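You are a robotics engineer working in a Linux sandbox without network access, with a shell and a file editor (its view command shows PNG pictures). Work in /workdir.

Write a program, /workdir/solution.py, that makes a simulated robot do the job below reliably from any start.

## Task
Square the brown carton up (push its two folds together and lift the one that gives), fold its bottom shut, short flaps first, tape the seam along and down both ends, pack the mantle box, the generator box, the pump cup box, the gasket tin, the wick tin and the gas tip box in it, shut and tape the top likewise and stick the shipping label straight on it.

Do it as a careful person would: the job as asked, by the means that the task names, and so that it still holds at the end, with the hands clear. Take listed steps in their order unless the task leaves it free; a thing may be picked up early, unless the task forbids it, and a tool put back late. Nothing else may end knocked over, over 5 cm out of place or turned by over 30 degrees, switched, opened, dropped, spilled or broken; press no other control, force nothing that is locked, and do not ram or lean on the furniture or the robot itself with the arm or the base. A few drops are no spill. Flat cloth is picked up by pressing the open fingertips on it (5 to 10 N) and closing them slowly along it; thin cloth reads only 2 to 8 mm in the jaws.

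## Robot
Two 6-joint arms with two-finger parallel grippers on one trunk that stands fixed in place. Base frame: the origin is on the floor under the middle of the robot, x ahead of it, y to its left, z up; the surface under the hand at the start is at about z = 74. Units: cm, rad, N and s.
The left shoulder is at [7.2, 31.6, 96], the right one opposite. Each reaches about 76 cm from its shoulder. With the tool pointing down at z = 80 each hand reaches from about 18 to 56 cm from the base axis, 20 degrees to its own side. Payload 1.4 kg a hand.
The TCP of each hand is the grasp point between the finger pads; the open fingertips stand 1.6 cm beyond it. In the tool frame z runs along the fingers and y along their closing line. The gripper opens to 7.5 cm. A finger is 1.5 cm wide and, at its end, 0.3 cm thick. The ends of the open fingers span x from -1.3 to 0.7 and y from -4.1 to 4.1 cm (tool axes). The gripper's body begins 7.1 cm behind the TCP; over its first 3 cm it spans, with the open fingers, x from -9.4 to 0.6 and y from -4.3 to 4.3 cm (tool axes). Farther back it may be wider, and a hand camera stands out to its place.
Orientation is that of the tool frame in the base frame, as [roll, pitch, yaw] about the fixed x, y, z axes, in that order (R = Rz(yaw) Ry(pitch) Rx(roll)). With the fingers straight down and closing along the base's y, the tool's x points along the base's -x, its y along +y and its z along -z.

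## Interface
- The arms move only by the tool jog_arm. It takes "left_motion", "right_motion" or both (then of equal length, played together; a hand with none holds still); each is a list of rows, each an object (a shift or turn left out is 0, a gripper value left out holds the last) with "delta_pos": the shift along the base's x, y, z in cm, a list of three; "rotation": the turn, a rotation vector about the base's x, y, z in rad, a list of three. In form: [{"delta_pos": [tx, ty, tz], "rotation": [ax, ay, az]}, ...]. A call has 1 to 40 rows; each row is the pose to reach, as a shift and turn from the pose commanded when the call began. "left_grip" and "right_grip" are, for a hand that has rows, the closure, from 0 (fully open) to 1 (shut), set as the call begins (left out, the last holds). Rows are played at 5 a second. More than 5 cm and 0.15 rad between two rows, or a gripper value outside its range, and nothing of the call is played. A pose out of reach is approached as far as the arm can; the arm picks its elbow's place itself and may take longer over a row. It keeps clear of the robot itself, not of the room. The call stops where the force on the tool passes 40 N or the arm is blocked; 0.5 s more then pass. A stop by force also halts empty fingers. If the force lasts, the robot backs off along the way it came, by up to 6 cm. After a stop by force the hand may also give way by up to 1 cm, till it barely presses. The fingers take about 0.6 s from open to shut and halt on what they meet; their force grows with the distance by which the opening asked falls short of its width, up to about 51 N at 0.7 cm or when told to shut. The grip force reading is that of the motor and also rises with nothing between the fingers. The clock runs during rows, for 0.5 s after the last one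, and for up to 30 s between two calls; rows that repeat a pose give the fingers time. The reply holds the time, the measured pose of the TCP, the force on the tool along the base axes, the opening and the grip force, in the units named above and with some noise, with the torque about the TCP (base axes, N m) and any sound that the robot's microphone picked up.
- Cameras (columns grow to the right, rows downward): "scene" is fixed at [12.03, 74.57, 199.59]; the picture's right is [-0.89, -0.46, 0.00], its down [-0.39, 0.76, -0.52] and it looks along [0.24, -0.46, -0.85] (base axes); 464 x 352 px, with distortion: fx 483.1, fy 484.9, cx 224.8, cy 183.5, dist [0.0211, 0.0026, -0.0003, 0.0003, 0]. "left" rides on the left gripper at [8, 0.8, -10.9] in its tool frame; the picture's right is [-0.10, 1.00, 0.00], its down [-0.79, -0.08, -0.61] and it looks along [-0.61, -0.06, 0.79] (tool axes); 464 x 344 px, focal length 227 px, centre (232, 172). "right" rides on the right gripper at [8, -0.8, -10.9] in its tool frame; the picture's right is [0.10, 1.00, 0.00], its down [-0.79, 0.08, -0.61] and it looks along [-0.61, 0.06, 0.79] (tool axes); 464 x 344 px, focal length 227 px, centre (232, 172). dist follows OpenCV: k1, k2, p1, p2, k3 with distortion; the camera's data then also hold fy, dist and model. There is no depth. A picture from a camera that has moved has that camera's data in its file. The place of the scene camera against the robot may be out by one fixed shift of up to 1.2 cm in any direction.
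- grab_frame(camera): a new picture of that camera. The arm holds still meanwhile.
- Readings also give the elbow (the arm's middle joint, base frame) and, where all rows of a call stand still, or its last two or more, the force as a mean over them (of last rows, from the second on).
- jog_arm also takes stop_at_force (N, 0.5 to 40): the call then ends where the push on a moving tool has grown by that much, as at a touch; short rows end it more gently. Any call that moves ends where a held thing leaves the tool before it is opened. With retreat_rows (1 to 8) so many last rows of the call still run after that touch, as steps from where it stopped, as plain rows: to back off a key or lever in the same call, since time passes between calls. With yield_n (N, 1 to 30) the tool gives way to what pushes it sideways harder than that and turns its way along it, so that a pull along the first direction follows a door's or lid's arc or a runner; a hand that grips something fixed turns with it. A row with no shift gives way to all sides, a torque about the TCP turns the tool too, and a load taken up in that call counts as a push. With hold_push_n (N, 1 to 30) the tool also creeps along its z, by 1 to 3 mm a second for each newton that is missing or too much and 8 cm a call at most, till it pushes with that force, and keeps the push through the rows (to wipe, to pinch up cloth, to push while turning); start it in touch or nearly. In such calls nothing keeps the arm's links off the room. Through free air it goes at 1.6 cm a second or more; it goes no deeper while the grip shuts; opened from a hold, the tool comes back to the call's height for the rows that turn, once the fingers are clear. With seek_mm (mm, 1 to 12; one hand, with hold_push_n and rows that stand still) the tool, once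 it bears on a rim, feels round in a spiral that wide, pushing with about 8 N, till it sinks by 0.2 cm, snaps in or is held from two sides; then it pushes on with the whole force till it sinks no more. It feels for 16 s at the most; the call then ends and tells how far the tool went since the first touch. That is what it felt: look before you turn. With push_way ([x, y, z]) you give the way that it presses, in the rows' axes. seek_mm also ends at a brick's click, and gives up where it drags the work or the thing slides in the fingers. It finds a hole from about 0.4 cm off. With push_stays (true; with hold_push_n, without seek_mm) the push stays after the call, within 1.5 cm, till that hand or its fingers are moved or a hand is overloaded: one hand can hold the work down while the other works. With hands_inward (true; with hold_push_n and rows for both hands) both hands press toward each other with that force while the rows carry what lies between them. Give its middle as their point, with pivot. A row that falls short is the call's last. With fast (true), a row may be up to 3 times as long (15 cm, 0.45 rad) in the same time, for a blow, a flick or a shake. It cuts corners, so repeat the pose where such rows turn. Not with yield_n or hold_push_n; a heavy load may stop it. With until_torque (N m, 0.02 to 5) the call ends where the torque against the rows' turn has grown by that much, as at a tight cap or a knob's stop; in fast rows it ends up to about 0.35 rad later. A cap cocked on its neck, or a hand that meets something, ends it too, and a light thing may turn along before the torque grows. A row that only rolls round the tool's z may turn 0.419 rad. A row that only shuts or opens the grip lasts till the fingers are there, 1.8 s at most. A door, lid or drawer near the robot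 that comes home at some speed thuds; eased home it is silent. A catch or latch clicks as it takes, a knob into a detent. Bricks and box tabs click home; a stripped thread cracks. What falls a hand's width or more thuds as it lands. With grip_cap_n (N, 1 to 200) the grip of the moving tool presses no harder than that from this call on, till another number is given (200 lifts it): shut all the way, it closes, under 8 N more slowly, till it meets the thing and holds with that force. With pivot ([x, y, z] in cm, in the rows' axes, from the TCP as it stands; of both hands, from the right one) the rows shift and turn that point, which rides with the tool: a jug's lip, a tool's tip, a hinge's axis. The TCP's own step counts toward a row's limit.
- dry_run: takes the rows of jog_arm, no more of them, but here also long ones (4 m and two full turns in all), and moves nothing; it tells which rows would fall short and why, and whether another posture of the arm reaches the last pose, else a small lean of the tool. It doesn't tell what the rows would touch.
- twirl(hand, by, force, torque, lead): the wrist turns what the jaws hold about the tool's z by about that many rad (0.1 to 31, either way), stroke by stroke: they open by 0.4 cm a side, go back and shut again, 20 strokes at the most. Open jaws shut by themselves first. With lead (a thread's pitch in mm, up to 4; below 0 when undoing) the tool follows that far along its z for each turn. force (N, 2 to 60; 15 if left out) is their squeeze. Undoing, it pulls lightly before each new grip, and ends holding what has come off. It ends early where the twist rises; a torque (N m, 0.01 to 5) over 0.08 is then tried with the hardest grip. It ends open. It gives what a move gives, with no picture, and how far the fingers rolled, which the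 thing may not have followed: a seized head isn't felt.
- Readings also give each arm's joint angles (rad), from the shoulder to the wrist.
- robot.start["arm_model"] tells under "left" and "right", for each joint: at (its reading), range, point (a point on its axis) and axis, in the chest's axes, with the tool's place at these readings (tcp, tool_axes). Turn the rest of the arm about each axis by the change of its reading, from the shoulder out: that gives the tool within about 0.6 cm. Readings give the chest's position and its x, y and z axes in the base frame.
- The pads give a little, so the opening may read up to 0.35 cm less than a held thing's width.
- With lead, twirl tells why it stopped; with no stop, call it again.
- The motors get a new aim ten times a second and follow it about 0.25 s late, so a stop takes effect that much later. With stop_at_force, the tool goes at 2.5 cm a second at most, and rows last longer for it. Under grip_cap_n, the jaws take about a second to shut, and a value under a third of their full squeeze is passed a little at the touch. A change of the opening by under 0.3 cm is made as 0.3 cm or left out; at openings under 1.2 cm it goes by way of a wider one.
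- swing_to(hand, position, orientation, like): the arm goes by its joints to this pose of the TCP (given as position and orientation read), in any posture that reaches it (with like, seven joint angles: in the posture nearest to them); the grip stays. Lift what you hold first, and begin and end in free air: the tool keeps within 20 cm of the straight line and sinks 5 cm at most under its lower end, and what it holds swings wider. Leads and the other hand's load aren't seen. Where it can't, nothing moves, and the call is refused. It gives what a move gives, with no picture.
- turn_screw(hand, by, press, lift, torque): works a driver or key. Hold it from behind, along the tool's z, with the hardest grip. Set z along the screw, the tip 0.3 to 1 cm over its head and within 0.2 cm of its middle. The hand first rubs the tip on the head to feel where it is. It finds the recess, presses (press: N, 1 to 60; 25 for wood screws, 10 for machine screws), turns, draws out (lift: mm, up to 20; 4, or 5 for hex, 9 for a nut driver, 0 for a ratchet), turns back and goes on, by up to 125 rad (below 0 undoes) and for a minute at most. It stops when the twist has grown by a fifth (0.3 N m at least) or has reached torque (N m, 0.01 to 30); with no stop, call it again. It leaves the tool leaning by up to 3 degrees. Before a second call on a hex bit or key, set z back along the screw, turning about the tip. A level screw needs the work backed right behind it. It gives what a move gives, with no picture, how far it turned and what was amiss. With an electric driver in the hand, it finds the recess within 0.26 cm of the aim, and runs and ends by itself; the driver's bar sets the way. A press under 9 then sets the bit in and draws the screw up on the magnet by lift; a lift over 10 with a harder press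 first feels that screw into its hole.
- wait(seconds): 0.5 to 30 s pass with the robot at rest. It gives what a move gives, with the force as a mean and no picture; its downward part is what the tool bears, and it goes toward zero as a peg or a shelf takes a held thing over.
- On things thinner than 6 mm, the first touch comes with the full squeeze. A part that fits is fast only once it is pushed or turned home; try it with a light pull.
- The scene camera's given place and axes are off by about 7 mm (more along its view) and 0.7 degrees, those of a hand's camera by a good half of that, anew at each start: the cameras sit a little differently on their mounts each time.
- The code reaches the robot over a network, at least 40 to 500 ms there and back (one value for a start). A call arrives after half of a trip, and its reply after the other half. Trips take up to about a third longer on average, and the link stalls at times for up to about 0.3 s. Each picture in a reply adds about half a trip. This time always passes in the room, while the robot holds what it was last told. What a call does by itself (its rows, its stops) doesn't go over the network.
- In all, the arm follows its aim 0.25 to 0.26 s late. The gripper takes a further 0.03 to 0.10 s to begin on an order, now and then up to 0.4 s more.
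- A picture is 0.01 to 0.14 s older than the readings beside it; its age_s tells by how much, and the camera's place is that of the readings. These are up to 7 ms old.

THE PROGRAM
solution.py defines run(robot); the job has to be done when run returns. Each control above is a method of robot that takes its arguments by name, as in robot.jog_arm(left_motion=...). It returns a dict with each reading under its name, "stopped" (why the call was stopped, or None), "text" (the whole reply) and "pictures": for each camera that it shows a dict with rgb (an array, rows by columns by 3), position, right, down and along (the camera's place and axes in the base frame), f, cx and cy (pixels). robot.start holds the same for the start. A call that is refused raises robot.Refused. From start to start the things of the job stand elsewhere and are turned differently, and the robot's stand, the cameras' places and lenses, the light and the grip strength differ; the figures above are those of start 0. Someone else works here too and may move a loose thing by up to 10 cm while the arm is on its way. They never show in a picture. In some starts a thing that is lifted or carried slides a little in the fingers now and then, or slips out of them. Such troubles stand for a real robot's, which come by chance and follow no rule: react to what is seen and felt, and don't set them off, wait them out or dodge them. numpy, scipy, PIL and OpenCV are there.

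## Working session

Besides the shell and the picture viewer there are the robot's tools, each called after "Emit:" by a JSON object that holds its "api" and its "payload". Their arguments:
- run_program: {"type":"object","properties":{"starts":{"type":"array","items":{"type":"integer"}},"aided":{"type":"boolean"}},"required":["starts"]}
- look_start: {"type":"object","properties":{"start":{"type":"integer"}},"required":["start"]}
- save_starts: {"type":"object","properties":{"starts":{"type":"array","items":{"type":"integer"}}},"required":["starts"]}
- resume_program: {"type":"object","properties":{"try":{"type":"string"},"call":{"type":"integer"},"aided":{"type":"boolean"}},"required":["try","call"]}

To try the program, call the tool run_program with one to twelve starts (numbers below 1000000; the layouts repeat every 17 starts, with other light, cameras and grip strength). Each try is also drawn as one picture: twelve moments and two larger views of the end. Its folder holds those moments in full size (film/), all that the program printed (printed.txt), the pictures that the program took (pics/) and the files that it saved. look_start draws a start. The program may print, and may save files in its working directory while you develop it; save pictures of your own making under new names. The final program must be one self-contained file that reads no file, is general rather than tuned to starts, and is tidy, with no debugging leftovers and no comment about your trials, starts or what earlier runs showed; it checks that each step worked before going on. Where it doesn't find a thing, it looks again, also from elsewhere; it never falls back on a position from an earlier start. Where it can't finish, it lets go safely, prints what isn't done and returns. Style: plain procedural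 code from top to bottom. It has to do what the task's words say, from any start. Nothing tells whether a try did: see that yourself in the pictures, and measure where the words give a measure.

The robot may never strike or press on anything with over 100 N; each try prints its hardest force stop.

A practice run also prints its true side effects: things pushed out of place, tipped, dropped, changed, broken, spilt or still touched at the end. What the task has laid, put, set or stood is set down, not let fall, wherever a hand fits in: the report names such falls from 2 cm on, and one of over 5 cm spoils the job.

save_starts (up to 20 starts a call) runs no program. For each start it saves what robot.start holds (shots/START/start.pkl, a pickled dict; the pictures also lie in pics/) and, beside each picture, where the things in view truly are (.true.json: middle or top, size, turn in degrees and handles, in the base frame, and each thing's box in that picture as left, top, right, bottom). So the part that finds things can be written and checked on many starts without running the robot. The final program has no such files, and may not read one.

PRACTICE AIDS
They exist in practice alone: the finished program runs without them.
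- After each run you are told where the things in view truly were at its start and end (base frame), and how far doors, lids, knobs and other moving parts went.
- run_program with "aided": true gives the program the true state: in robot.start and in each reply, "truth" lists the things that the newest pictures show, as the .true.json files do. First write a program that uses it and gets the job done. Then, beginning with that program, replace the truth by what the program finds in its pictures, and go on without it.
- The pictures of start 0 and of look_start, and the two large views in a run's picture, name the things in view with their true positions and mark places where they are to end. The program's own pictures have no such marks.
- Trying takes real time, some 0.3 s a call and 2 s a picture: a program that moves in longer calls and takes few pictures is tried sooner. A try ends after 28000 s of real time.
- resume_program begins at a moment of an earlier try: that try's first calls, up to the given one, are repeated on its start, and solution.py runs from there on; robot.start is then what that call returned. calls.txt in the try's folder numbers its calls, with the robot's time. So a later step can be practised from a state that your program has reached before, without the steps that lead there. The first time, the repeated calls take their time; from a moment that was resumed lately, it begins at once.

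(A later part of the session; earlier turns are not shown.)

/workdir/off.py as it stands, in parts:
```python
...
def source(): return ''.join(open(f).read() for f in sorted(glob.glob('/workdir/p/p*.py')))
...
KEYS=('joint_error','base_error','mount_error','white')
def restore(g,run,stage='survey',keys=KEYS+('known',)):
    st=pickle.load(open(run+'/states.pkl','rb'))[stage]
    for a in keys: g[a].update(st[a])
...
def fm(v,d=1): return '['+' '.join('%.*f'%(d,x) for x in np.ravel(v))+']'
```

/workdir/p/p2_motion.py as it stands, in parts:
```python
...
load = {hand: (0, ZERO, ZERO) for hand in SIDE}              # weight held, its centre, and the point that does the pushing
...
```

View /workdir/t0.png

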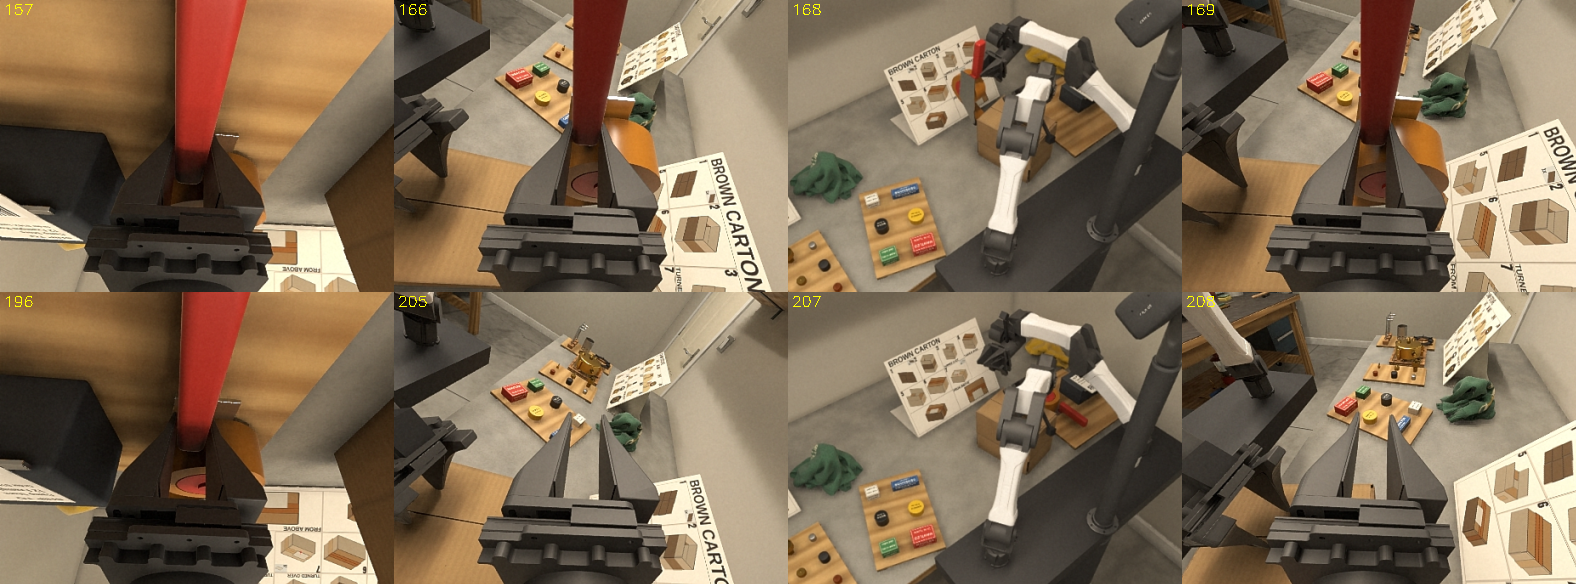

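```bash
cd /workdir; cat > an30.py <<'E'
"""where does my record of the command disagree with the force that the robot reports?"""
import pickle,numpy as np,glob,sys
from off import *
G={}; exec(source(),G)
for run in sorted(sum((glob.glob('runs/%s*'%a) for a in sys.argv[1:]),[])):
    try: L=pickle.load(open(run+'/dev.pkl','rb'))['log']; restore(G,run,list(pickle.load(open(run+'/states.pkl','rb')))[0],KEYS)
    except Exception as e: continue
    out=[]; was={'left':0,'right':0}
    for i,l in enumerate(L):
        r=l[2]
        for h in ('left','right'):
            if r['stopped']: was[h]=0; continue
            q=np.delete(r[h+'_joint angles'],2); qc=G['inverse'](h,*l[3][h][:2])
            J=G['jacobian'](h,q); tau=G['STIFFNESS']*(qc-q)
            rep=-J@np.r_[r[h+'_contact_force'],r[h+'_wrist_torque']]
            d=(tau-rep)/G['STIFFNESS']; m=np.abs(d[:3]).max()
            if m>0.02 and not was[h]: out.append('%d %s %s d%s w%.1f>%.1f g%.0f'%(l[0],l[1][:8],h[0],fm(100*d,0),L[i-1][2][h+'_gripper_width'],r[h+'_gripper_width'],L[i-1][2][h+'_gripper_force']))
            if was[h] and m<0.012: out.append('..%d'%l[0])
            was[h]=m>0.02 or was[h] and m>0.012
    print(run[5:],' | '.join(out)[:600])
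E
python3 an30.py 143 140 138 136
```

```text
136_start1 1 survey l d[-2 3 -0 -1 -0 -1] w7.5>7.5 g0 | 1 survey r d[2 -2 4 -7 2 -0] w7.5>7.5 g0 | ..40 | ..41 | 50 square_u l d[0 3 0 11 1 -0] w0.0>0.0 g41 | ..53 | 55 stand_up r d[-0 4 3 29 -0 -2] w0.2>0.2 g55 | ..68 | 72 fold_fla l d[1 -0 -4 -16 -2 -2] w7.5>0.0 g0 | ..83 | 83 fold_fla r d[0 2 0 11 0 0] w0.0>7.5 g42 | 86 fold_fla l d[-1 -2 -2 -14 1 0] w7.5>7.5 g0 | ..88 | ..88 | 89 fold_fla r d[0 -2 0 -9 0 -1] w5.2>6.4 g0 | ..90 | 93 fold_fla r d[0 -2 -3 -14 1 -2] w4.3>2.0 g1 | ..97 | 102 fold_fla l d[-0 -2 -1 -10 -2 1] w7.5>7.5 g0 | 102 fold_fla r d[-1 4 3 31 4 4] w7.5>5.2 g0 | ..109 | 110 fold_fla r 
136_start10 1 survey l d[2 -2 5 2 -1 3] w7.5>7.5 g0 | 1 survey r d[-3 4 0 -9 -0 -4] w7.5>7.5 g0 | ..40 | ..41 | 42 lay_out r d[-0 2 3 13 2 -1] w0.0>0.0 g44 | 43 lay_out l d[-1 0 2 3 1 -1] w0.0>0.0 g44 | ..45 | ..50 | 51 hook_fla r d[-1 2 1 11 -3 3] w7.5>7.5 g0 | 53 hook_fla l d[1 2 1 8 -5 -1] w0.0>0.0 g45 | ..53 | ..54 | 56 square_u l d[-0 -1 -4 -11 1 1] w0.0>0.0 g44 | ..57 | 58 square_u l d[-0 4 4 31 3 -3] w0.0>0.0 g45 | ..60 | 65 stand_up r d[-0 3 -1 8 -1 -1] w0.2>0.2 g58 | ..68 | 71 true_up l d[1 3 1 15 -0 2] w7.5>5.0 g0 | 71 true_up r d[1 0 -3 -12 0 1] w7.5>5.0 g0 | ..72 | 74 true_up l d[-0 3 0 10 -2 
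136_start11 1 survey l d[2 -3 4 3 1 2] w7.5>7.5 g0 | 1 survey r d[1 -2 2 -6 1 -0] w7.5>7.5 g0 | ..37 | ..40 | 43 lay_out r d[-0 2 2 14 -1 -2] w0.0>0.0 g43 | ..44 | 45 lay_out l d[-1 -2 -2 -12 1 -2] w0.0>7.5 g42 | 45 lay_out r d[0 -0 -3 -8 -0 -1] w0.0>7.5 g43 | ..48 | ..49 | 58 square_u l d[1 2 -0 11 1 -0] w0.0>0.0 g41 | ..59 | 62 square_u r d[0 -2 0 -1 -1 -1] w0.3>0.2 g56 | ..64 | 67 stand_up r d[0 -2 1 -5 3 0] w3.0>3.0 g0 | ..68 | 71 true_up l d[0 2 2 11 0 1] w7.5>5.0 g0 | ..72 | 74 true_up l d[1 2 1 13 -4 0] w0.2>0.2 g56 | 74 true_up r d[1 -3 -1 -16 -0 1] w0.2>0.2 g56 | ..75 | ..76 | 80 fold_fla l d[-2 
136_start3 1 survey r d[8 -0 1 -1 5 6] w7.5>7.5 g0 | 7 survey l d[-2 3 1 -4 6 -4] w7.5>7.5 g0 | ..16 | 19 survey l d[-0 3 -3 -1 -4 1] w7.5>7.5 g0 | ..37 | ..37 | 43 lay_out l d[-0 2 1 13 -1 -1] w0.0>0.0 g40 | 43 lay_out r d[-0 3 2 14 0 -0] w0.0>0.0 g36 | ..48 | ..49 | 63 stand_up r d[-0 2 1 17 -1 -1] w0.3>0.2 g52 | ..66 | 71 true_up l d[1 2 3 16 -1 3] w7.5>5.0 g0 | ..73 | 74 true_up l d[-0 2 1 16 -2 1] w0.3>0.3 g52 | ..75 | 76 true_up r d[0 -0 -3 -12 1 0] w3.0>3.0 g0 | 80 fold_fla l d[-1 4 1 24 5 3] w7.5>0.0 g0 | ..81 | ..88 | 89 fold_fla l d[-1 3 3 16 0 -2] w0.0>0.0 g38 | ..94 | 107 fold_fla l d[0 1 4 1
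136_start7 1 survey l d[-1 -3 3 -6 1 -3] w7.5>7.5 g0 | 1 survey r d[3 -1 2 -7 3 1] w7.5>7.5 g0 | ..28 | 31 survey l d[-1 -0 2 -0 -1 -1] w7.5>7.5 g0 | ..40 | ..41 | 41 lay_out r d[0 1 2 8 0 -0] w0.0>0.0 g43 | ..42 | 59 lay_out l d[0 2 1 11 0 -1] w0.0>0.0 g42 | ..60 | 66 lay_out l d[-0 2 2 11 -1 -1] w0.0>0.0 g38 | ..72 | 75 lay_out l d[-1 3 2 19 1 -2] w0.0>0.0 g39 | ..76 | 77 lay_out l d[-1 -2 -2 -13 1 -1] w0.0>7.5 g39 | ..84 | 88 square_u l d[-0 -2 -4 -16 2 1] w0.0>0.0 g43 | ..89 | 90 square_u l d[0 3 1 16 2 -1] w0.0>0.0 g43 | ..92 | 96 stand_up r d[-0 3 2 18 0 -1] w0.3>0.3 g57 | ..100 | 103 true_up r d[-
136_start9 1 survey l d[4 -5 2 0 3 2] w7.5>7.5 g0 | 1 survey r d[0 -2 3 -7 2 -1] w7.5>7.5 g0 | ..37 | ..40 | 43 lay_out l d[0 2 -1 5 -1 -0] w0.0>0.0 g43 | 43 lay_out r d[-1 2 -1 11 -0 -1] w0.0>0.0 g44 | ..44 | ..49 | 54 hook_fla l d[-2 -2 -2 -11 7 -1] w0.0>0.0 g40 | ..56 | 59 square_u l d[1 2 3 18 1 -1] w0.0>0.0 g40 | ..61 | 63 stand_up r d[0 3 0 16 -2 -0] w0.3>0.2 g57 | ..66 | 71 true_up r d[0 3 1 13 0 -1] w7.5>5.0 g0 | ..72 | 80 fold_fla l d[-1 4 2 21 6 2] w7.5>0.0 g0 | ..82 | 87 fold_fla l d[-1 5 3 35 5 -5] w7.5>0.0 g0 | ..88 | 91 fold_fla l d[0 -1 -3 -8 -3 -0] w0.0>7.5 g44 | 94 fold_fla r d[-0 2 3 13
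138_start11 1 survey l d[2 -3 4 3 2 2] w7.5>7.5 g0 | 4 survey r d[-0 0 2 -1 3 -0] w7.5>7.5 g0 | ..25 | 34 survey r d[1 0 3 8 3 -1] w7.5>7.5 g0 | ..37 | ..41 | 42 lay_out r d[0 1 2 9 -1 -0] w0.0>0.0 g43 | ..49 | 58 square_u l d[1 2 2 13 2 -0] w0.0>0.0 g41 | ..61 | 63 stand_up r d[1 2 1 16 -2 -0] w0.2>0.2 g56 | ..66 | 67 stand_up r d[1 -3 -2 -24 0 2] w3.0>3.0 g0 | ..68 | 71 true_up r d[0 1 4 21 3 -1] w7.5>5.0 g0 | 74 true_up l d[0 3 1 13 -2 0] w0.2>0.2 g56 | ..75 | ..75 | 80 fold_fla l d[0 -1 -3 -17 -1 -4] w7.5>0.0 g0 | ..83 | 87 fold_fla l d[-0 4 -0 21 3 -3] w7.5>0.0 g0 | ..95 | 102 fold_fla r d[-1 1 2 18 
138_start12 1 survey l d[4 -4 4 4 2 4] w7.5>7.5 g0 | 1 survey r d[-1 -2 5 -10 2 -3] w7.3>7.5 g0 | ..40 | 44 lay_out l d[-1 -2 -3 -25 1 0] w0.0>0.0 g43 | ..48 | ..49 | 52 hook_fla l d[0 1 2 4 -2 1] w0.0>0.0 g40 | ..54 | 56 square_u l d[1 -2 -2 -22 -1 1] w0.0>0.0 g40 | ..59 | 61 square_u l d[1 3 1 13 -2 1] w0.0>0.0 g41 | 62 square_u r d[0 -1 2 0 -5 1] w0.3>0.2 g56 | ..68 | ..77 | 80 fold_fla l d[-1 2 1 14 5 1] w7.5>0.0 g0 | ..95 | 97 fold_fla r d[1 -3 -1 -14 2 -2] w5.2>6.4 g0 | ..98 | 107 fold_fla l d[1 1 3 9 -1 0] w7.5>7.5 g0 | 107 fold_fla r d[-1 -2 -1 -4 -1 -1] w7.5>7.5 g0 | ..111 | 123 fold_fla l d[0 2 
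138_start13 1 survey l d[4 -3 3 4 4 4] w7.5>7.5 g0 | 1 survey r d[6 -3 2 -4 6 4] w7.3>7.5 g0 | ..41 | ..41 | 43 lay_out l d[0 2 1 13 -0 -1] w0.0>0.0 g39 | 43 lay_out r d[0 3 1 16 -2 0] w0.0>0.0 g36 | ..44 | ..45 | 49 hook_fla l d[1 2 2 12 -5 0] w0.0>0.0 g38 | ..50 | 54 hook_fla l d[-1 -2 -3 -12 6 -1] w0.0>0.0 g38 | ..56 | 58 square_u l d[0 2 2 14 0 -0] w0.0>0.0 g38 | ..59 | 60 square_u l d[1 2 0 8 -6 1] w0.0>0.0 g38 | ..61 | 63 stand_up r d[0 3 0 15 -2 -0] w0.2>0.2 g50 | 68 stand_up l d[-1 -2 2 -1 3 -1] w0.0>7.5 g39 | ..68 | 71 true_up r d[-0 3 2 16 1 -1] w7.5>5.0 g0 | ..72 | ..72 | 74 true_up r d[-0 -2 -
138_start14 1 survey l d[2 -4 6 -1 0 3] w7.5>7.5 g0 | 1 survey r d[5 -3 3 -6 2 4] w7.3>7.5 g0 | ..41 | ..41 | 43 lay_out r d[-0 3 1 13 -1 -1] w0.0>0.0 g36 | ..48 | 56 square_u l d[-0 0 2 13 1 -1] w0.0>0.0 g35 | 56 square_u r d[-2 -1 1 2 5 0] w0.3>0.3 g51 | ..57 | ..57 | 63 stand_up r d[0 3 0 18 -1 -1] w0.3>0.3 g51 | ..72 | 74 true_up r d[1 -2 -1 -13 -0 1] w0.3>0.3 g51 | ..75 | 80 fold_fla l d[-1 4 1 28 6 4] w7.5>0.0 g0 | ..82 | 84 fold_fla l d[-1 -1 -2 -10 -2 -0] w0.0>7.5 g39 | ..95 | 110 fold_fla r d[-1 4 1 24 0 3] w7.5>5.2 g0 | ..113 | 114 fold_fla r d[-1 3 1 18 -0 3] w6.4>6.4 g0 | ..119 | 120 fold_fla 
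138_start15 1 survey l d[2 -3 4 -0 -1 3] w7.5>7.5 g0 | 1 survey r d[5 -3 2 -6 5 3] w7.3>7.5 g0 | ..41 | ..41 | 42 lay_out l d[0 2 2 12 -1 1] w0.0>0.0 g45 | 43 lay_out r d[0 2 2 14 -2 -1] w0.0>0.0 g44 | ..44 | ..44 | 48 hook_fla r d[1 -2 -1 -5 -3 -1] w7.5>7.5 g0 | ..49 | 56 square_u l d[1 0 3 14 0 -0] w0.0>0.0 g45 | ..57 | 58 square_u l d[0 2 4 22 2 -1] w0.0>0.0 g44 | ..60 | 63 stand_up r d[-0 4 1 21 -3 -1] w0.3>0.3 g58 | ..67 | 71 true_up r d[-0 3 3 22 2 -2] w7.5>5.0 g0 | ..73 | 74 true_up r d[0 -3 0 -15 1 1] w0.3>0.3 g58 | ..75 | 80 fold_fla l d[-1 2 4 19 5 2] w7.5>0.0 g0 | ..90 | 102 fold_fla r d[-1 2 0
138_start16 1 survey l d[5 -4 2 -3 6 3] w7.5>7.5 g0 | 1 survey r d[6 -6 6 -6 4 4] w7.3>7.5 g0 | ..37 | ..41 | 43 lay_out l d[0 3 1 15 -1 -1] w0.0>0.0 g41 | 43 lay_out r d[-0 2 0 10 -1 -1] w0.0>0.0 g39 | ..44 | ..48 | 58 square_u l d[-0 2 1 15 2 -1] w0.0>0.0 g40 | ..60 | 63 stand_up r d[-1 2 2 11 1 -2] w0.2>0.2 g54 | ..66 | 67 stand_up r d[-0 -1 -2 -14 2 0] w3.0>3.0 g0 | 71 true_up l d[-0 1 -3 -15 1 -2] w7.5>5.0 g0 | ..72 | ..72 | 74 true_up r d[0 -2 -1 -11 1 0] w0.2>0.2 g54 | ..75 | 80 fold_fla l d[-1 3 2 18 6 2] w7.5>0.0 g0 | ..83 | 84 fold_fla l d[-0 -1 -2 -9 -1 -0] w0.0>7.5 g38 | ..87 | 88 fold_fla l d
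140_start11 1 survey l d[2 -3 5 2 2 2] w7.5>7.5 g0 | 4 survey r d[-0 -0 3 -1 2 0] w7.5>7.5 g0 | ..28 | 34 survey r d[1 -0 3 8 2 -1] w7.5>7.5 g0 | ..37 | ..41 | 43 lay_out l d[0 2 -1 6 -0 0] w0.0>0.0 g44 | 43 lay_out r d[-0 2 2 15 -1 -1] w0.0>0.0 g43 | ..44 | ..49 | 58 square_u l d[1 3 2 17 1 -0] w0.0>0.0 g41 | ..61 | 63 stand_up r d[0 2 -0 15 -2 -0] w0.2>0.2 g56 | ..72 | 80 fold_fla r d[2 -1 -1 -8 1 -1] w7.5>0.0 g0 | 81 fold_fla l d[2 -3 -2 -22 -6 -4] w0.0>0.0 g43 | ..81 | ..88 | 89 fold_fla l d[-0 3 2 15 0 -2] w0.0>0.0 g43 | ..94 | 97 fold_fla r d[0 -2 -1 -11 3 -1] w5.2>6.4 g0 | ..98 | 107 fold_fla l d[0
140_start12 1 survey l d[4 -4 3 2 3 4] w7.5>7.5 g0 | 1 survey r d[-1 -1 4 -10 2 -3] w7.5>7.5 g0 | ..41 | 43 lay_out l d[0 3 2 16 1 -1] w0.0>0.0 g43 | ..44 | ..44 | 45 lay_out r d[0 -2 1 -3 1 -1] w0.0>7.5 g33 | ..49 | 58 square_u l d[0 2 1 10 2 -1] w0.0>0.0 g41 | ..59 | 61 square_u l d[2 2 2 13 -2 1] w0.0>0.0 g41 | 63 stand_up r d[0 3 0 17 -2 -1] w0.2>0.2 g56 | ..72 | ..72 | 74 true_up r d[0 -2 -1 -14 2 0] w0.2>0.2 g56 | ..75 | 76 true_up r d[-0 0 2 6 2 -0] w3.0>3.0 g0 | ..77 | 81 fold_fla l d[1 -3 -2 -15 -3 -3] w0.0>0.0 g43 | ..84 | 87 fold_fla l d[-0 6 1 38 3 -5] w7.5>0.0 g0 | 95 fold_fla r d[-1 2 2 16 -
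140_start13 1 survey l d[5 -3 3 0 5 4] w7.5>7.5 g0 | 1 survey r d[6 -3 2 -5 6 4] w7.5>7.5 g0 | ..40 | 41 lay_out l d[0 1 2 9 -0 -0] w0.0>0.0 g39 | ..41 | 43 lay_out r d[0 3 1 15 -1 0] w0.0>0.0 g36 | ..45 | ..45 | 49 hook_fla l d[1 2 2 14 -6 0] w0.0>0.0 g38 | ..50 | 58 square_u l d[-0 2 0 8 2 -1] w0.0>0.0 g38 | ..61 | 63 stand_up r d[0 3 2 16 -2 -0] w0.2>0.2 g50 | ..68 | 71 true_up r d[-0 4 3 24 1 -2] w7.5>5.0 g0 | ..72 | 74 true_up l d[-0 3 1 13 -2 0] w0.3>0.2 g50 | 74 true_up r d[-0 -3 -2 -14 2 0] w0.3>0.3 g50 | ..75 | ..75 | 77 true_up r d[0 -1 -2 -8 -5 0] w3.0>7.5 g0 | 81 fold_fla l d[1 -4 0 -17 -3 -3]
140_start14 1 survey l d[2 -4 6 -1 0 3] w7.5>7.5 g0 | 1 survey r d[5 -3 3 -6 2 4] w7.5>7.5 g0 | ..41 | ..42 | 43 lay_out l d[0 3 -0 14 -0 -1] w0.0>0.0 g38 | ..44 | 56 square_u l d[0 1 2 15 2 -1] w0.0>0.0 g35 | ..57 | 59 square_u l d[0 2 2 15 1 -0] w0.0>0.0 g35 | ..61 | 63 stand_up r d[-0 3 1 14 -1 -1] w0.3>0.3 g51 | ..66 | 67 stand_up r d[0 -2 -1 -11 3 1] w3.0>3.0 g0 | ..68 | 71 true_up r d[-1 2 3 23 2 -2] w7.5>5.0 g0 | ..72 | 74 true_up l d[0 2 0 10 -2 -1] w0.3>0.3 g51 | 74 true_up r d[0 -3 -1 -13 -0 1] w0.3>0.3 g51 | ..75 | ..75 | 80 fold_fla l d[-1 4 1 27 6 3] w7.5>0.0 g0 | ..95 | 110 fold_fla r d[-1 3
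140_start15 1 survey l d[2 -3 4 -0 -1 3] w7.5>7.5 g0 | 1 survey r d[5 -3 2 -6 5 3] w7.5>7.5 g0 | ..41 | ..42 | 43 lay_out l d[-0 3 1 14 0 -1] w0.0>0.0 g44 | ..44 | 44 lay_out r d[-0 -3 -2 -18 -1 1] w0.0>0.0 g44 | ..45 | 54 hook_fla l d[1 -0 3 7 -0 -0] w0.0>0.0 g44 | ..56 | 58 square_u l d[-0 3 3 19 1 -0] w0.0>0.0 g44 | ..59 | 63 stand_up r d[0 2 2 17 -3 -1] w0.3>0.3 g58 | ..66 | 74 true_up r d[0 -2 -1 -14 1 1] w0.3>0.3 g58 | ..75 | 76 true_up l d[-1 -1 -2 -10 -0 -2] w3.0>3.0 g0 | ..77 | 80 fold_fla l d[-0 2 3 18 4 3] w7.5>0.0 g0 | 102 fold_fla r d[-1 2 0 12 -1 1] w2.0>4.6 g1 | ..103 | 105 fold_fla r d[-0 
140_start16 1 survey l d[5 -4 3 -2 5 3] w7.5>7.5 g0 | 1 survey r d[6 -6 7 -6 4 4] w7.5>7.5 g0 | ..37 | ..40 | 43 lay_out l d[0 3 1 17 -1 -1] w0.0>0.0 g41 | 43 lay_out r d[0 2 1 11 -1 -1] w0.0>0.0 g39 | ..44 | ..45 | 54 hook_fla l d[-2 -2 -3 -13 7 1] w0.0>0.0 g40 | 56 square_u r d[-0 -2 -1 -4 1 -2] w0.2>0.2 g54 | ..57 | 58 square_u l d[-0 2 2 16 3 -1] w0.0>0.0 g39 | ..58 | ..60 | 64 stand_up r d[0 3 3 25 -2 -0] w0.2>0.2 g54 | ..66 | 71 true_up l d[0 1 2 10 1 1] w7.5>5.0 g0 | 71 true_up r d[0 2 1 12 2 -1] w7.5>5.0 g0 | ..72 | ..75 | 76 true_up r d[0 -1 -3 -11 2 -0] w3.0>3.0 g0 | ..77 | 80 fold_fla l d[-2 3 
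143_start30 1 survey l d[5 -3 3 5 2 6] w7.5>7.5 g0 | 1 survey r d[6 -4 5 -3 3 5] w7.5>7.5 g0 | ..40 | ..41 | 43 lay_out l d[-1 3 1 15 0 -1] w0.0>0.0 g38 | 43 lay_out r d[0 3 0 12 -1 -0] w0.0>0.0 g36 | ..44 | ..50 | 51 hook_fla l d[0 2 1 2 -1 1] w0.0>0.0 g34 | ..52 | 58 square_u l d[0 2 2 17 1 -0] w0.0>0.0 g34 | ..59 | 63 stand_up r d[0 3 3 26 -3 -1] w0.2>0.2 g50 | ..66 | 67 stand_up r d[1 -2 -2 -15 -0 1] w3.0>3.0 g0 | ..73 | 74 true_up r d[1 -2 -1 -11 0 1] w0.3>0.3 g50 | ..75 | 80 fold_fla l d[-2 4 2 27 7 3] w7.5>0.0 g0 | ..84 | 88 fold_fla l d[0 -0 -3 -11 -1 1] w0.0>0.0 g34 | ..90 | 103 fold_fla r d[-0 -
143_start33 1 survey l d[5 -3 3 -3 4 4] w7.5>7.5 g0 | 1 survey r d[5 -5 6 -4 5 4] w7.5>7.5 g0 | ..37 | ..41 | 43 lay_out l d[1 2 3 16 -3 -1] w0.0>0.0 g40 | 43 lay_out r d[0 3 -0 14 -2 0] w0.0>0.0 g42 | ..44 | ..45 | 55 hook_fla l d[-1 -2 -2 -8 4 -1] w0.0>0.0 g41 | ..56 | 57 square_u l d[0 1 3 9 1 -0] w0.0>0.0 g41 | ..63 | 63 stand_up r d[1 2 -2 4 -4 1] w0.3>0.3 g54 | ..66 | 67 stand_up r d[1 -3 -2 -21 -1 1] w3.0>3.0 g0 | ..68 | 71 true_up l d[1 1 2 12 -1 2] w7.5>5.0 g0 | 71 true_up r d[0 3 3 20 2 -1] w7.5>5.0 g0 | ..72 | ..75 | 80 fold_fla l d[-2 3 3 28 6 4] w7.5>0.0 g0 | ..82 | 83 fold_fla l d[-1 0 2 8 0
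143_start37 1 survey l d[-1 -0 3 0 -1 -1] w7.4>7.5 g0 | 1 survey r d[8 -0 1 -1 3 6] w7.5>7.5 g0 | ..16 | 19 survey l d[-0 3 -1 0 -2 -0] w7.5>7.5 g0 | ..22 | 34 survey l d[1 1 3 3 3 -1] w7.5>7.5 g0 | ..37 | ..37 | 40 lay_out r d[-0 1 2 11 -1 -0] w7.5>0.0 g0 | ..41 | 43 lay_out l d[-0 3 1 15 -1 -1] w0.0>0.0 g36 | 43 lay_out r d[0 2 1 14 -0 -0] w0.0>0.0 g37 | ..44 | ..48 | 56 square_u l d[1 1 3 18 -0 -0] w0.0>0.0 g40 | ..57 | 63 stand_up r d[-0 3 2 19 -1 -0] w0.3>0.2 g52 | ..66 | 67 stand_up r d[0 -2 -2 -18 1 1] w3.0>3.0 g0 | ..68 | 71 true_up l d[0 2 2 10 2 1] w7.5>5.0 g0 | 71 true_up r d[-0 1 -3 -7 3 -0] w
143_start38 1 survey l d[-5 1 1 -5 -5 -4] w7.5>7.5 g0 | 1 survey r d[-1 0 3 -12 -0 -3] w7.5>7.5 g0 | ..22 | 25 survey r d[1 4 -2 -4 -2 2] w7.5>7.5 g0 | ..37 | 40 lay_out l d[-1 1 2 11 -1 -1] w7.5>0.0 g0 | ..40 | ..41 | 43 lay_out l d[1 2 1 15 -2 -0] w0.0>0.0 g38 | 43 lay_out r d[1 2 2 15 -2 -0] w0.0>0.0 g40 | ..44 | 48 hook_fla l d[0 1 2 5 -5 2] w7.5>0.0 g0 | ..48 | ..50 | 54 hook_fla l d[1 -0 2 10 -3 -1] w0.0>0.0 g38 | ..55 | 59 square_u l d[-0 2 2 14 1 -0] w0.0>0.0 g38 | ..60 | 62 square_u l d[1 2 -0 6 -1 -1] w0.0>0.0 g38 | ..63 | 63 stand_up r d[0 3 -0 13 -2 -0] w0.3>0.3 g57 | ..66 | 67 stand_up r d[1 
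143_start39 1 survey l d[4 -1 2 5 3 4] w7.5>7.5 g0 | 1 survey r d[3 -5 5 -6 3 1] w7.5>7.5 g0 | ..37 | ..42 | 43 lay_out l d[1 3 0 16 -2 -1] w0.0>0.0 g36 | 43 lay_out r d[0 3 1 13 -1 -1] w0.0>0.0 g37 | ..44 | ..45 | 49 hook_fla l d[1 3 1 20 -9 -2] w0.0>0.0 g39 | ..56 | 59 square_u l d[-0 3 4 25 2 -3] w0.0>0.0 g39 | ..61 | 63 stand_up r d[0 3 1 19 -0 -1] w0.2>0.2 g51 | ..66 | 67 stand_up r d[-0 -2 -3 -19 2 1] w3.0>3.0 g0 | ..68 | 71 true_up r d[1 4 2 21 2 -1] w7.5>5.0 g0 | ..72 | 74 true_up l d[0 2 1 14 -4 1] w0.2>0.2 g51 | 74 true_up r d[-0 -2 -1 -14 2 1] w0.3>0.3 g51 | ..75 | ..75 | 80 fold_fla l d[-1 4 2
143_start40 1 survey l d[5 -3 3 6 3 6] w7.5>7.5 g0 | 1 survey r d[2 -1 4 -5 1 1] w7.5>7.5 g0 | ..37 | ..41 | 43 lay_out r d[0 2 0 14 -1 -1] w0.0>0.0 g39 | ..44 | 58 square_u l d[1 3 1 17 0 -1] w0.0>0.0 g40 | ..60 | 63 stand_up r d[-0 3 3 24 0 -2] w0.3>0.3 g55 | ..68 | 71 true_up r d[0 3 2 21 2 -1] w7.5>5.0 g0 | ..72 | 81 fold_fla l d[2 -3 -3 -28 -5 -4] w0.0>0.0 g38 | ..83 | 87 fold_fla l d[-1 6 2 37 2 -5] w7.5>0.0 g0 | 102 fold_fla r d[-1 2 2 18 -3 2] w1.9>4.6 g1 | ..103 | ..103 | 107 fold_fla l d[1 2 0 14 2 -1] w7.5>7.5 g0 | 110 fold_fla r d[-0 3 5 29 -1 5] w7.5>5.2 g0 | ..111 | ..119 | 120 fold_fla r d[
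143_start41 1 survey l d[-1 -1 3 -3 0 -1] w7.5>7.5 g0 | 1 survey r d[3 -2 3 -6 2 1] w7.5>7.5 g0 | ..40 | ..40 | 41 lay_out l d[0 1 2 4 -0 -1] w0.0>0.0 g39 | 42 lay_out r d[-0 1 2 13 2 -1] w0.0>0.0 g40 | ..44 | ..44 | 48 lay_out l d[-0 2 3 17 -1 -2] w7.5>0.0 g0 | 48 lay_out r d[-1 2 1 16 1 -0] w7.5>0.0 g0 | ..49 | ..49 | 51 lay_out l d[0 2 1 13 0 -1] w0.0>0.0 g44 | ..56 | 56 lay_out r d[-1 2 1 14 -0 -1] w7.5>0.0 g0 | ..57 | 59 lay_out l d[-0 2 1 12 0 -1] w0.0>0.0 g43 | ..60 | 61 lay_out l d[-0 -2 -2 -10 1 -2] w0.0>7.5 g44 | ..66 | 75 lay_out l d[0 2 3 17 -0 -2] w0.0>0.0 g44 | 75 lay_out r d[0 2 1 14 -1 -1]
143_start42 1 survey l d[2 -3 3 3 2 2] w7.5>7.5 g0 | 1 survey r d[2 -4 4 -6 1 1] w7.5>7.5 g0 | ..37 | ..37 | 43 lay_out l d[0 2 0 14 -1 -1] w0.0>0.0 g37 | 43 lay_out r d[-0 3 -0 14 0 -0] w0.0>0.0 g39 | ..44 | ..48 | 54 hook_fla l d[-1 -2 -2 -16 5 0] w0.0>0.0 g40 | ..56 | 59 square_u l d[0 2 1 10 -0 -1] w0.0>0.0 g39 | ..60 | 61 square_u l d[-0 -0 -2 2 1 -1] w0.0>0.0 g40 | 63 stand_up r d[0 2 3 22 -2 -1] w0.3>0.3 g51 | ..66 | 67 stand_up r d[1 -2 -1 -11 2 0] w3.0>3.0 g0 | ..68 | ..71 | 71 true_up r d[-0 3 2 21 2 -2] w7.5>5.0 g0 | ..73 | 74 true_up l d[0 2 1 13 -3 0] w0.3>0.3 g51 | 74 true_up r d[0 -2 -0 -11
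```

```bash
cd /workdir; cat > an30.py <<'E'
"""desync of the command on record, seen in free air just before a look"""
import pickle,numpy as np,glob,sys
from off import *
G={}; exec(source(),G)
for run in sorted(sum((glob.glob('runs/%s*'%a) for a in sys.argv[1:]),[])):
    try: D=pickle.load(open(run+'/dev.pkl','rb')); restore(G,run,list(pickle.load(open(run+'/states.pkl','rb')))[0],KEYS)
    except Exception as e: continue
    N={l['n'] for l in D['looks']}; out=[]; top=0
    for l in D['log']:
        if l[0]+1 not in N or l[1]=='survey' or l[2]['stopped']: continue
        for h in l[5]:
            if l[6][h][0] or l[2][h+'_gripper_width']<7: continue
            d=G['inverse'](h,*l[3][h][:2])-np.delete(l[2][h+'_joint angles'],2); m=np.abs(d[:3]).max()
            if m>0.025: out.append('%d%s%.0f'%(l[0],h[0],100*m))
            else: top=max(top,m)
    if out: print(run[5:],'%.3f'%top,' '.join(out)[:200])
E
python3 an30.py 143 140 138 136 132 127 142 141; grep -h -A1 "out of reach" runs/1[234]*/log.txt | grep -o "row 1: [^;]*; short by [0-9.]* cm and [0-9.]* rad\|row [0-9]*: .*short by [0-9.]* cm and [0-9.]* rad" | sort | uniq -c | sort -rn | head -20
```

```text
127_start0 0.025 45r3 210l3
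127_start2 0.025 91r3 146l3 436r3
127_start3 0.023 45l3
127_start5 0.020 45l3
127_start6 0.022 116l3 173l3
127_start8 0.024 123l3 190l3
127_start9 0.023 68l3 208l4 211l6 214l4
132_start6 0.023 189l3
136_start1 0.023 346r3 355r3 362r5 369r4 372r3 374r3 414r3 419r3 450r4
136_start11 0.023 228l3
136_start3 0.019 123l3
136_start7 0.023 139l3
136_start9 0.025 404r3
138_start12 0.024 37r5 45r4
138_start13 0.025 68l3 107l3 146l4 197l8 206r3 262r3
138_start14 0.024 196l3
138_start15 0.020 123r3 139r3 146r4 149r5
138_start16 0.023 123l3
140_start11 0.024 268l3
140_start12 0.023 37r4 45r3 132l3 247l3 305r3 374r3
140_start13 0.024 146l3 448l3 473l3 487l3 745l4 756l3 778l3 789l3
140_start15 0.025 149r3 306r3
140_start16 0.024 146l3 264l3 488l4
142_start19 0.021 123l3 176l4
142_start20 0.025 68l3 172r3
142_start21 0.025 176l5
142_start23 0.018 77l3 91l3 174r3
142_start26 0.023 107l3 169r4 173r5 175l6
143_start39 0.023 444r3
143_start40 0.025 245l3
143_start42 0.023 45l3 184r11 187r9 189r7 221r5 268r5 271r3 279r5 289r4 292r3 303r4 306r3 317r5 330r3 343r4
      6 row 1: the arm can't take that pose from this posture; short by 0.0 cm and 0.052 rad
      3 row 1: the arm would meet the other arm; short by 0.7 cm and 0.017 rad
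      2 row 1: the arm would meet the other arm; short by 0.8 cm and 0.017 rad
      1 row 37: the arm would meet the robot's body; short by 0.5 cm and 0.0 rad
      1 row 2: the arm would meet the robot's body; short by 0.4 cm and 0.07 rad
      1 row 1: the arm would meet the other arm; short by 3.0 cm and 0.07 rad
      1 row 1: the arm would meet the other arm; short by 2.8 cm and 0.07 rad
      1 row 1: the arm would meet the other arm; short by 2.2 cm and 0.052 rad
      1 row 1: the arm would meet the other arm; short by 1.3 cm and 0.035 rad
      1 row 1: the arm would meet the other arm; short by 1.2 cm and 0.035 rad
      1 row 1: the arm would meet the other arm; short by 1.0 cm and 0.035 rad
      1 row 1: the arm can't take that pose from this posture; short by 0.0 cm and 0.07 rad
      1 row 15: the arm would meet the other arm; short by 0.4 cm and 0.017 rad
      1 row 14: the arm would meet the other arm; short by 0.7 cm and 0.017 rad
      1 row 14: the arm would meet the other arm; short by 0.6 cm and 0.017 rad
      1 row 12: the arm would meet the other arm; short by 0.4 cm and 0.017 rad
```

```bash
cd /workdir; cat > an31.py <<'E'
"""openings from a hold: was the command re-based?"""
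import pickle,numpy as np,glob,sys
from off import *
G={}; exec(source(),G)
for run in sorted(sum((glob.glob('runs/%s*'%a) for a in sys.argv[1:]),[])):
    try: D=pickle.load(open(run+'/dev.pkl','rb')); restore(G,run,list(pickle.load(open(run+'/states.pkl','rb')))[0],KEYS)
    except Exception as e: continue
    L=D['log']; out=[]
    for a,b in zip(L,L[1:]):
        for h in b[5]:
            if 'short by 0.0 cm' in b[2]['text'] and h+' hand out' in b[2]['text'] or b[2][h+'_gripper_width']>a[2][h+'_gripper_width']+0.3 and a[2][h+'_gripper_force']>5 and a[2][h+'_gripper_width']>0.1:
                q=np.delete(a[2][h+'_joint angles'],2); p=G['forward'](h,q)[0]; d0=a[3][h][0]-p
                q=np.delete(b[2][h+'_joint angles'],2); p1=G['forward'](h,q)[0]; d1=b[3][h][0]-p1
                if np.linalg.norm(d0)>1.0 or 'short by' in b[2]['text']: out.append('%d %s %s lag%.1f>%.1f F%.0f>%.0f g%.0f%s'%(b[0],b[1][:6],h[0],np.linalg.norm(d0),np.linalg.norm(d1),np.linalg.norm(a[2][h+'_contact_force']),np.linalg.norm(b[2][h+'_contact_force']),a[2][h+'_gripper_force'],' SHORT'*('short by' in b[2]['text'])))
    if out: print(run[5:],' | '.join(out)[:330])
E
python3 an31.py 143 136_start1 138_start15 140_start12
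```

```text
136_start1 58 stand_ r lag2.2>0.4 F8>2 g55 | 110 fold_f r lag3.1>0.6 F6>9 g7 | 180 tape_s r lag1.2>1.3 F3>1 g56 | 201 turn_o l lag1.9>1.1 F7>2 g55 | 341 fold_f r lag3.4>1.0 F4>5 g37 | 353 fold_f r lag1.5>0.4 F6>1 g55
136_start10 66 stand_ r lag3.2>0.8 F8>3 g58 | 118 fold_f r lag2.7>0.7 F6>8 g24 | 187 tape_s r lag1.3>0.9 F7>2 g58 | 208 turn_o l lag2.9>1.0 F10>3 g58 | 286 pack l lag1.7>1.8 F4>4 g16 | 409 tape_s r lag1.2>0.6 F5>3 g58
136_start11 66 stand_ r lag1.5>1.1 F10>4 g56 | 189 tape_s r lag1.6>0.7 F2>3 g56 | 210 turn_o l lag2.5>0.8 F9>2 g56 | 288 pack l lag1.5>1.6 F7>2 g15 | 401 tape_s r lag1.9>0.6 F2>1 g56
140_start12 66 stand_ r lag1.3>1.3 F10>2 g56 | 214 turn_o l lag2.0>2.2 F7>3 g55 | 268 pack l lag1.2>1.1 F3>2 g27 | 294 pack l lag1.5>1.5 F2>4 g27 | 346 fold_f r lag3.3>0.8 F18>15 g53
143_start30 66 stand_ r lag1.4>0.7 F9>3 g50 | 212 turn_o l lag2.6>0.4 F9>2 g50 | 253 pack l lag1.0>0.7 F5>2 g29
143_start33 66 stand_ r lag1.1>0.9 F8>3 g54 | 212 turn_o l lag2.5>2.7 F10>1 g54 | 253 pack l lag1.3>1.3 F8>1 g25
143_start37 66 stand_ r lag1.5>0.7 F11>2 g52 | 212 turn_o l lag2.4>0.5 F8>2 g52 | 302 pack l lag1.1>1.2 F7>1 g25
143_start38 210 turn_o l lag2.2>0.8 F8>2 g57 | 274 pack l lag1.0>0.9 F5>5 g24 | 300 pack l lag1.1>1.0 F6>5 g28 | 354 fold_f r lag1.4>3.3 F13>1 g1 SHORT
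143_start39 66 stand_ r lag1.2>0.6 F10>2 g51 | 212 turn_o l lag2.3>2.4 F7>0 g51 | 314 pack l lag1.1>1.0 F6>5 g24
143_start40 191 tape_s r lag1.2>0.7 F4>2 g55 | 212 turn_o l lag2.3>2.4 F8>2 g55 | 253 pack l lag1.4>1.3 F6>3 g24 | 417 tape_s r lag1.5>0.6 F4>3 g55
143_start41 98 stand_ r lag1.6>0.9 F11>1 g57 | 244 turn_o l lag2.2>0.7 F8>2 g57 | 324 pack l lag1.0>1.2 F6>1 g28
143_start42 180 tape_s r lag3.1>3.4 F23>1 g51 SHORT | 287 turn_o l lag2.5>2.6 F9>1 g52 | 315 pack l lag1.0>1.0 F2>2 g25 | 374 pack l lag1.1>1.2 F6>1 g25
```

```bash
cd /workdir; python3 - <<'E'
import pickle,cv2,numpy as np
ims=[]
for run,ns in (('142_start17',[173]),('142_start18',[164,166]),('142_start19',[173]),('142_start20',[175,177]),('142_start21',[175,177]),('142_start22',[171]),('142_start23',[173]),('142_start24',[209]),('142_start26',[172])):
    L=pickle.load(open('runs/%s/dev.pkl'%run,'rb'))['looks'][-5:]
    T=[l['truth']['red tape gun'] for l in L if 'red tape gun' in l['truth']]
    print(run,T and {k:T[-1][k] for k in ('centre','handles','yaw','tilt','size','foot_top_z') if k in T[-1]})
    for l in L:
        if l['n'] in ns:
            im=cv2.imdecode(l['png'],1)[:344,:,::-1].copy(); cv2.putText(im,run[-2:]+l['hand'][0],(3,20),0,.7,(0,255,255),2); ims.append(cv2.resize(im,None,fx=.85,fy=.85,interpolation=cv2.INTER_AREA))
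cv2.imwrite('t0.png',np.vstack([np.hstack(ims[i:i+4]) for i in (0,4,8)]))
for run in ('140_start13','140_start16','141_start16'):
    L=pickle.load(open('runs/%s/dev.pkl'%run,'rb'))['looks']
    T=[(l['n'],l['truth']['red tape gun']) for l in L if 'red tape gun' in l['truth']]
    print(run,L[-1]['n'],T and (T[-1][0],{k:T[-1][1][k] for k in ('centre','handles','yaw','tilt') }))
E
```

```text
142_start17 {'centre': [39.7, -24.7, 78.1], 'handles': [[30.2, -25.0, 78.1]], 'yaw': -8.0, 'tilt': 0, 'size': [30.7, 12.5, 5.8], 'foot_top_z': [75.2, 81.0]}
142_start18 []
142_start19 {'centre': [35.9, -21.6, 78.1], 'handles': [[27.3, -23.1, 74.3]], 'yaw': 10.0, 'tilt': 90, 'size': [30.7, 12.5, 5.8], 'foot_top_z': [64.3, 91.9]}
142_start20 []
142_start21 {'centre': [56.0, -10.9, 79.1], 'handles': [[60.3, -2.6, 77.4]], 'yaw': -119.0, 'tilt': 84, 'size': [30.7, 12.5, 5.8], 'foot_top_z': [67.5, 90.8]}
142_start22 {'centre': [44.1, -44.6, 78.1], 'handles': [[36.7, -50.6, 78.1]], 'yaw': 28.0, 'tilt': 0, 'size': [30.7, 12.5, 5.8], 'foot_top_z': [75.2, 81.0]}
142_start23 {'centre': [46.2, -30.4, 77.9], 'handles': [[37.0, -28.1, 77.3]], 'yaw': -4.0, 'tilt': 176, 'size': [30.7, 12.5, 5.8], 'foot_top_z': [73.9, 82.0]}
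142_start24 {'centre': [64.7, -2.0, 78.9], 'handles': [[65.2, 7.4, 77.2]], 'yaw': -93.0, 'tilt': 90, 'size': [30.7, 12.5, 5.8], 'foot_top_z': [67.6, 90.3]}
142_start26 {'centre': [45.5, -21.3, 76.9], 'handles': [[37.0, -25.6, 76.9]], 'yaw': 16.0, 'tilt': 0, 'size': [30.7, 12.5, 5.8], 'foot_top_z': [74.0, 79.8]}
140_start13 797 (732, {'centre': [78.7, 3.1, 76.7], 'handles': [[79.3, 12.6, 76.1]], 'yaw': -83.0, 'tilt': 176})
140_start16 496 (496, {'centre': [28.8, -23.0, 78.3], 'handles': [[19.8, -23.1, 75.2]], 'yaw': 0.0, 'tilt': 90})
141_start16 481 (479, {'centre': [41.3, -37.3, 97.3], 'handles': [[32.0, -38.4, 95.5]], 'yaw': -4.0, 'tilt': 11})
```

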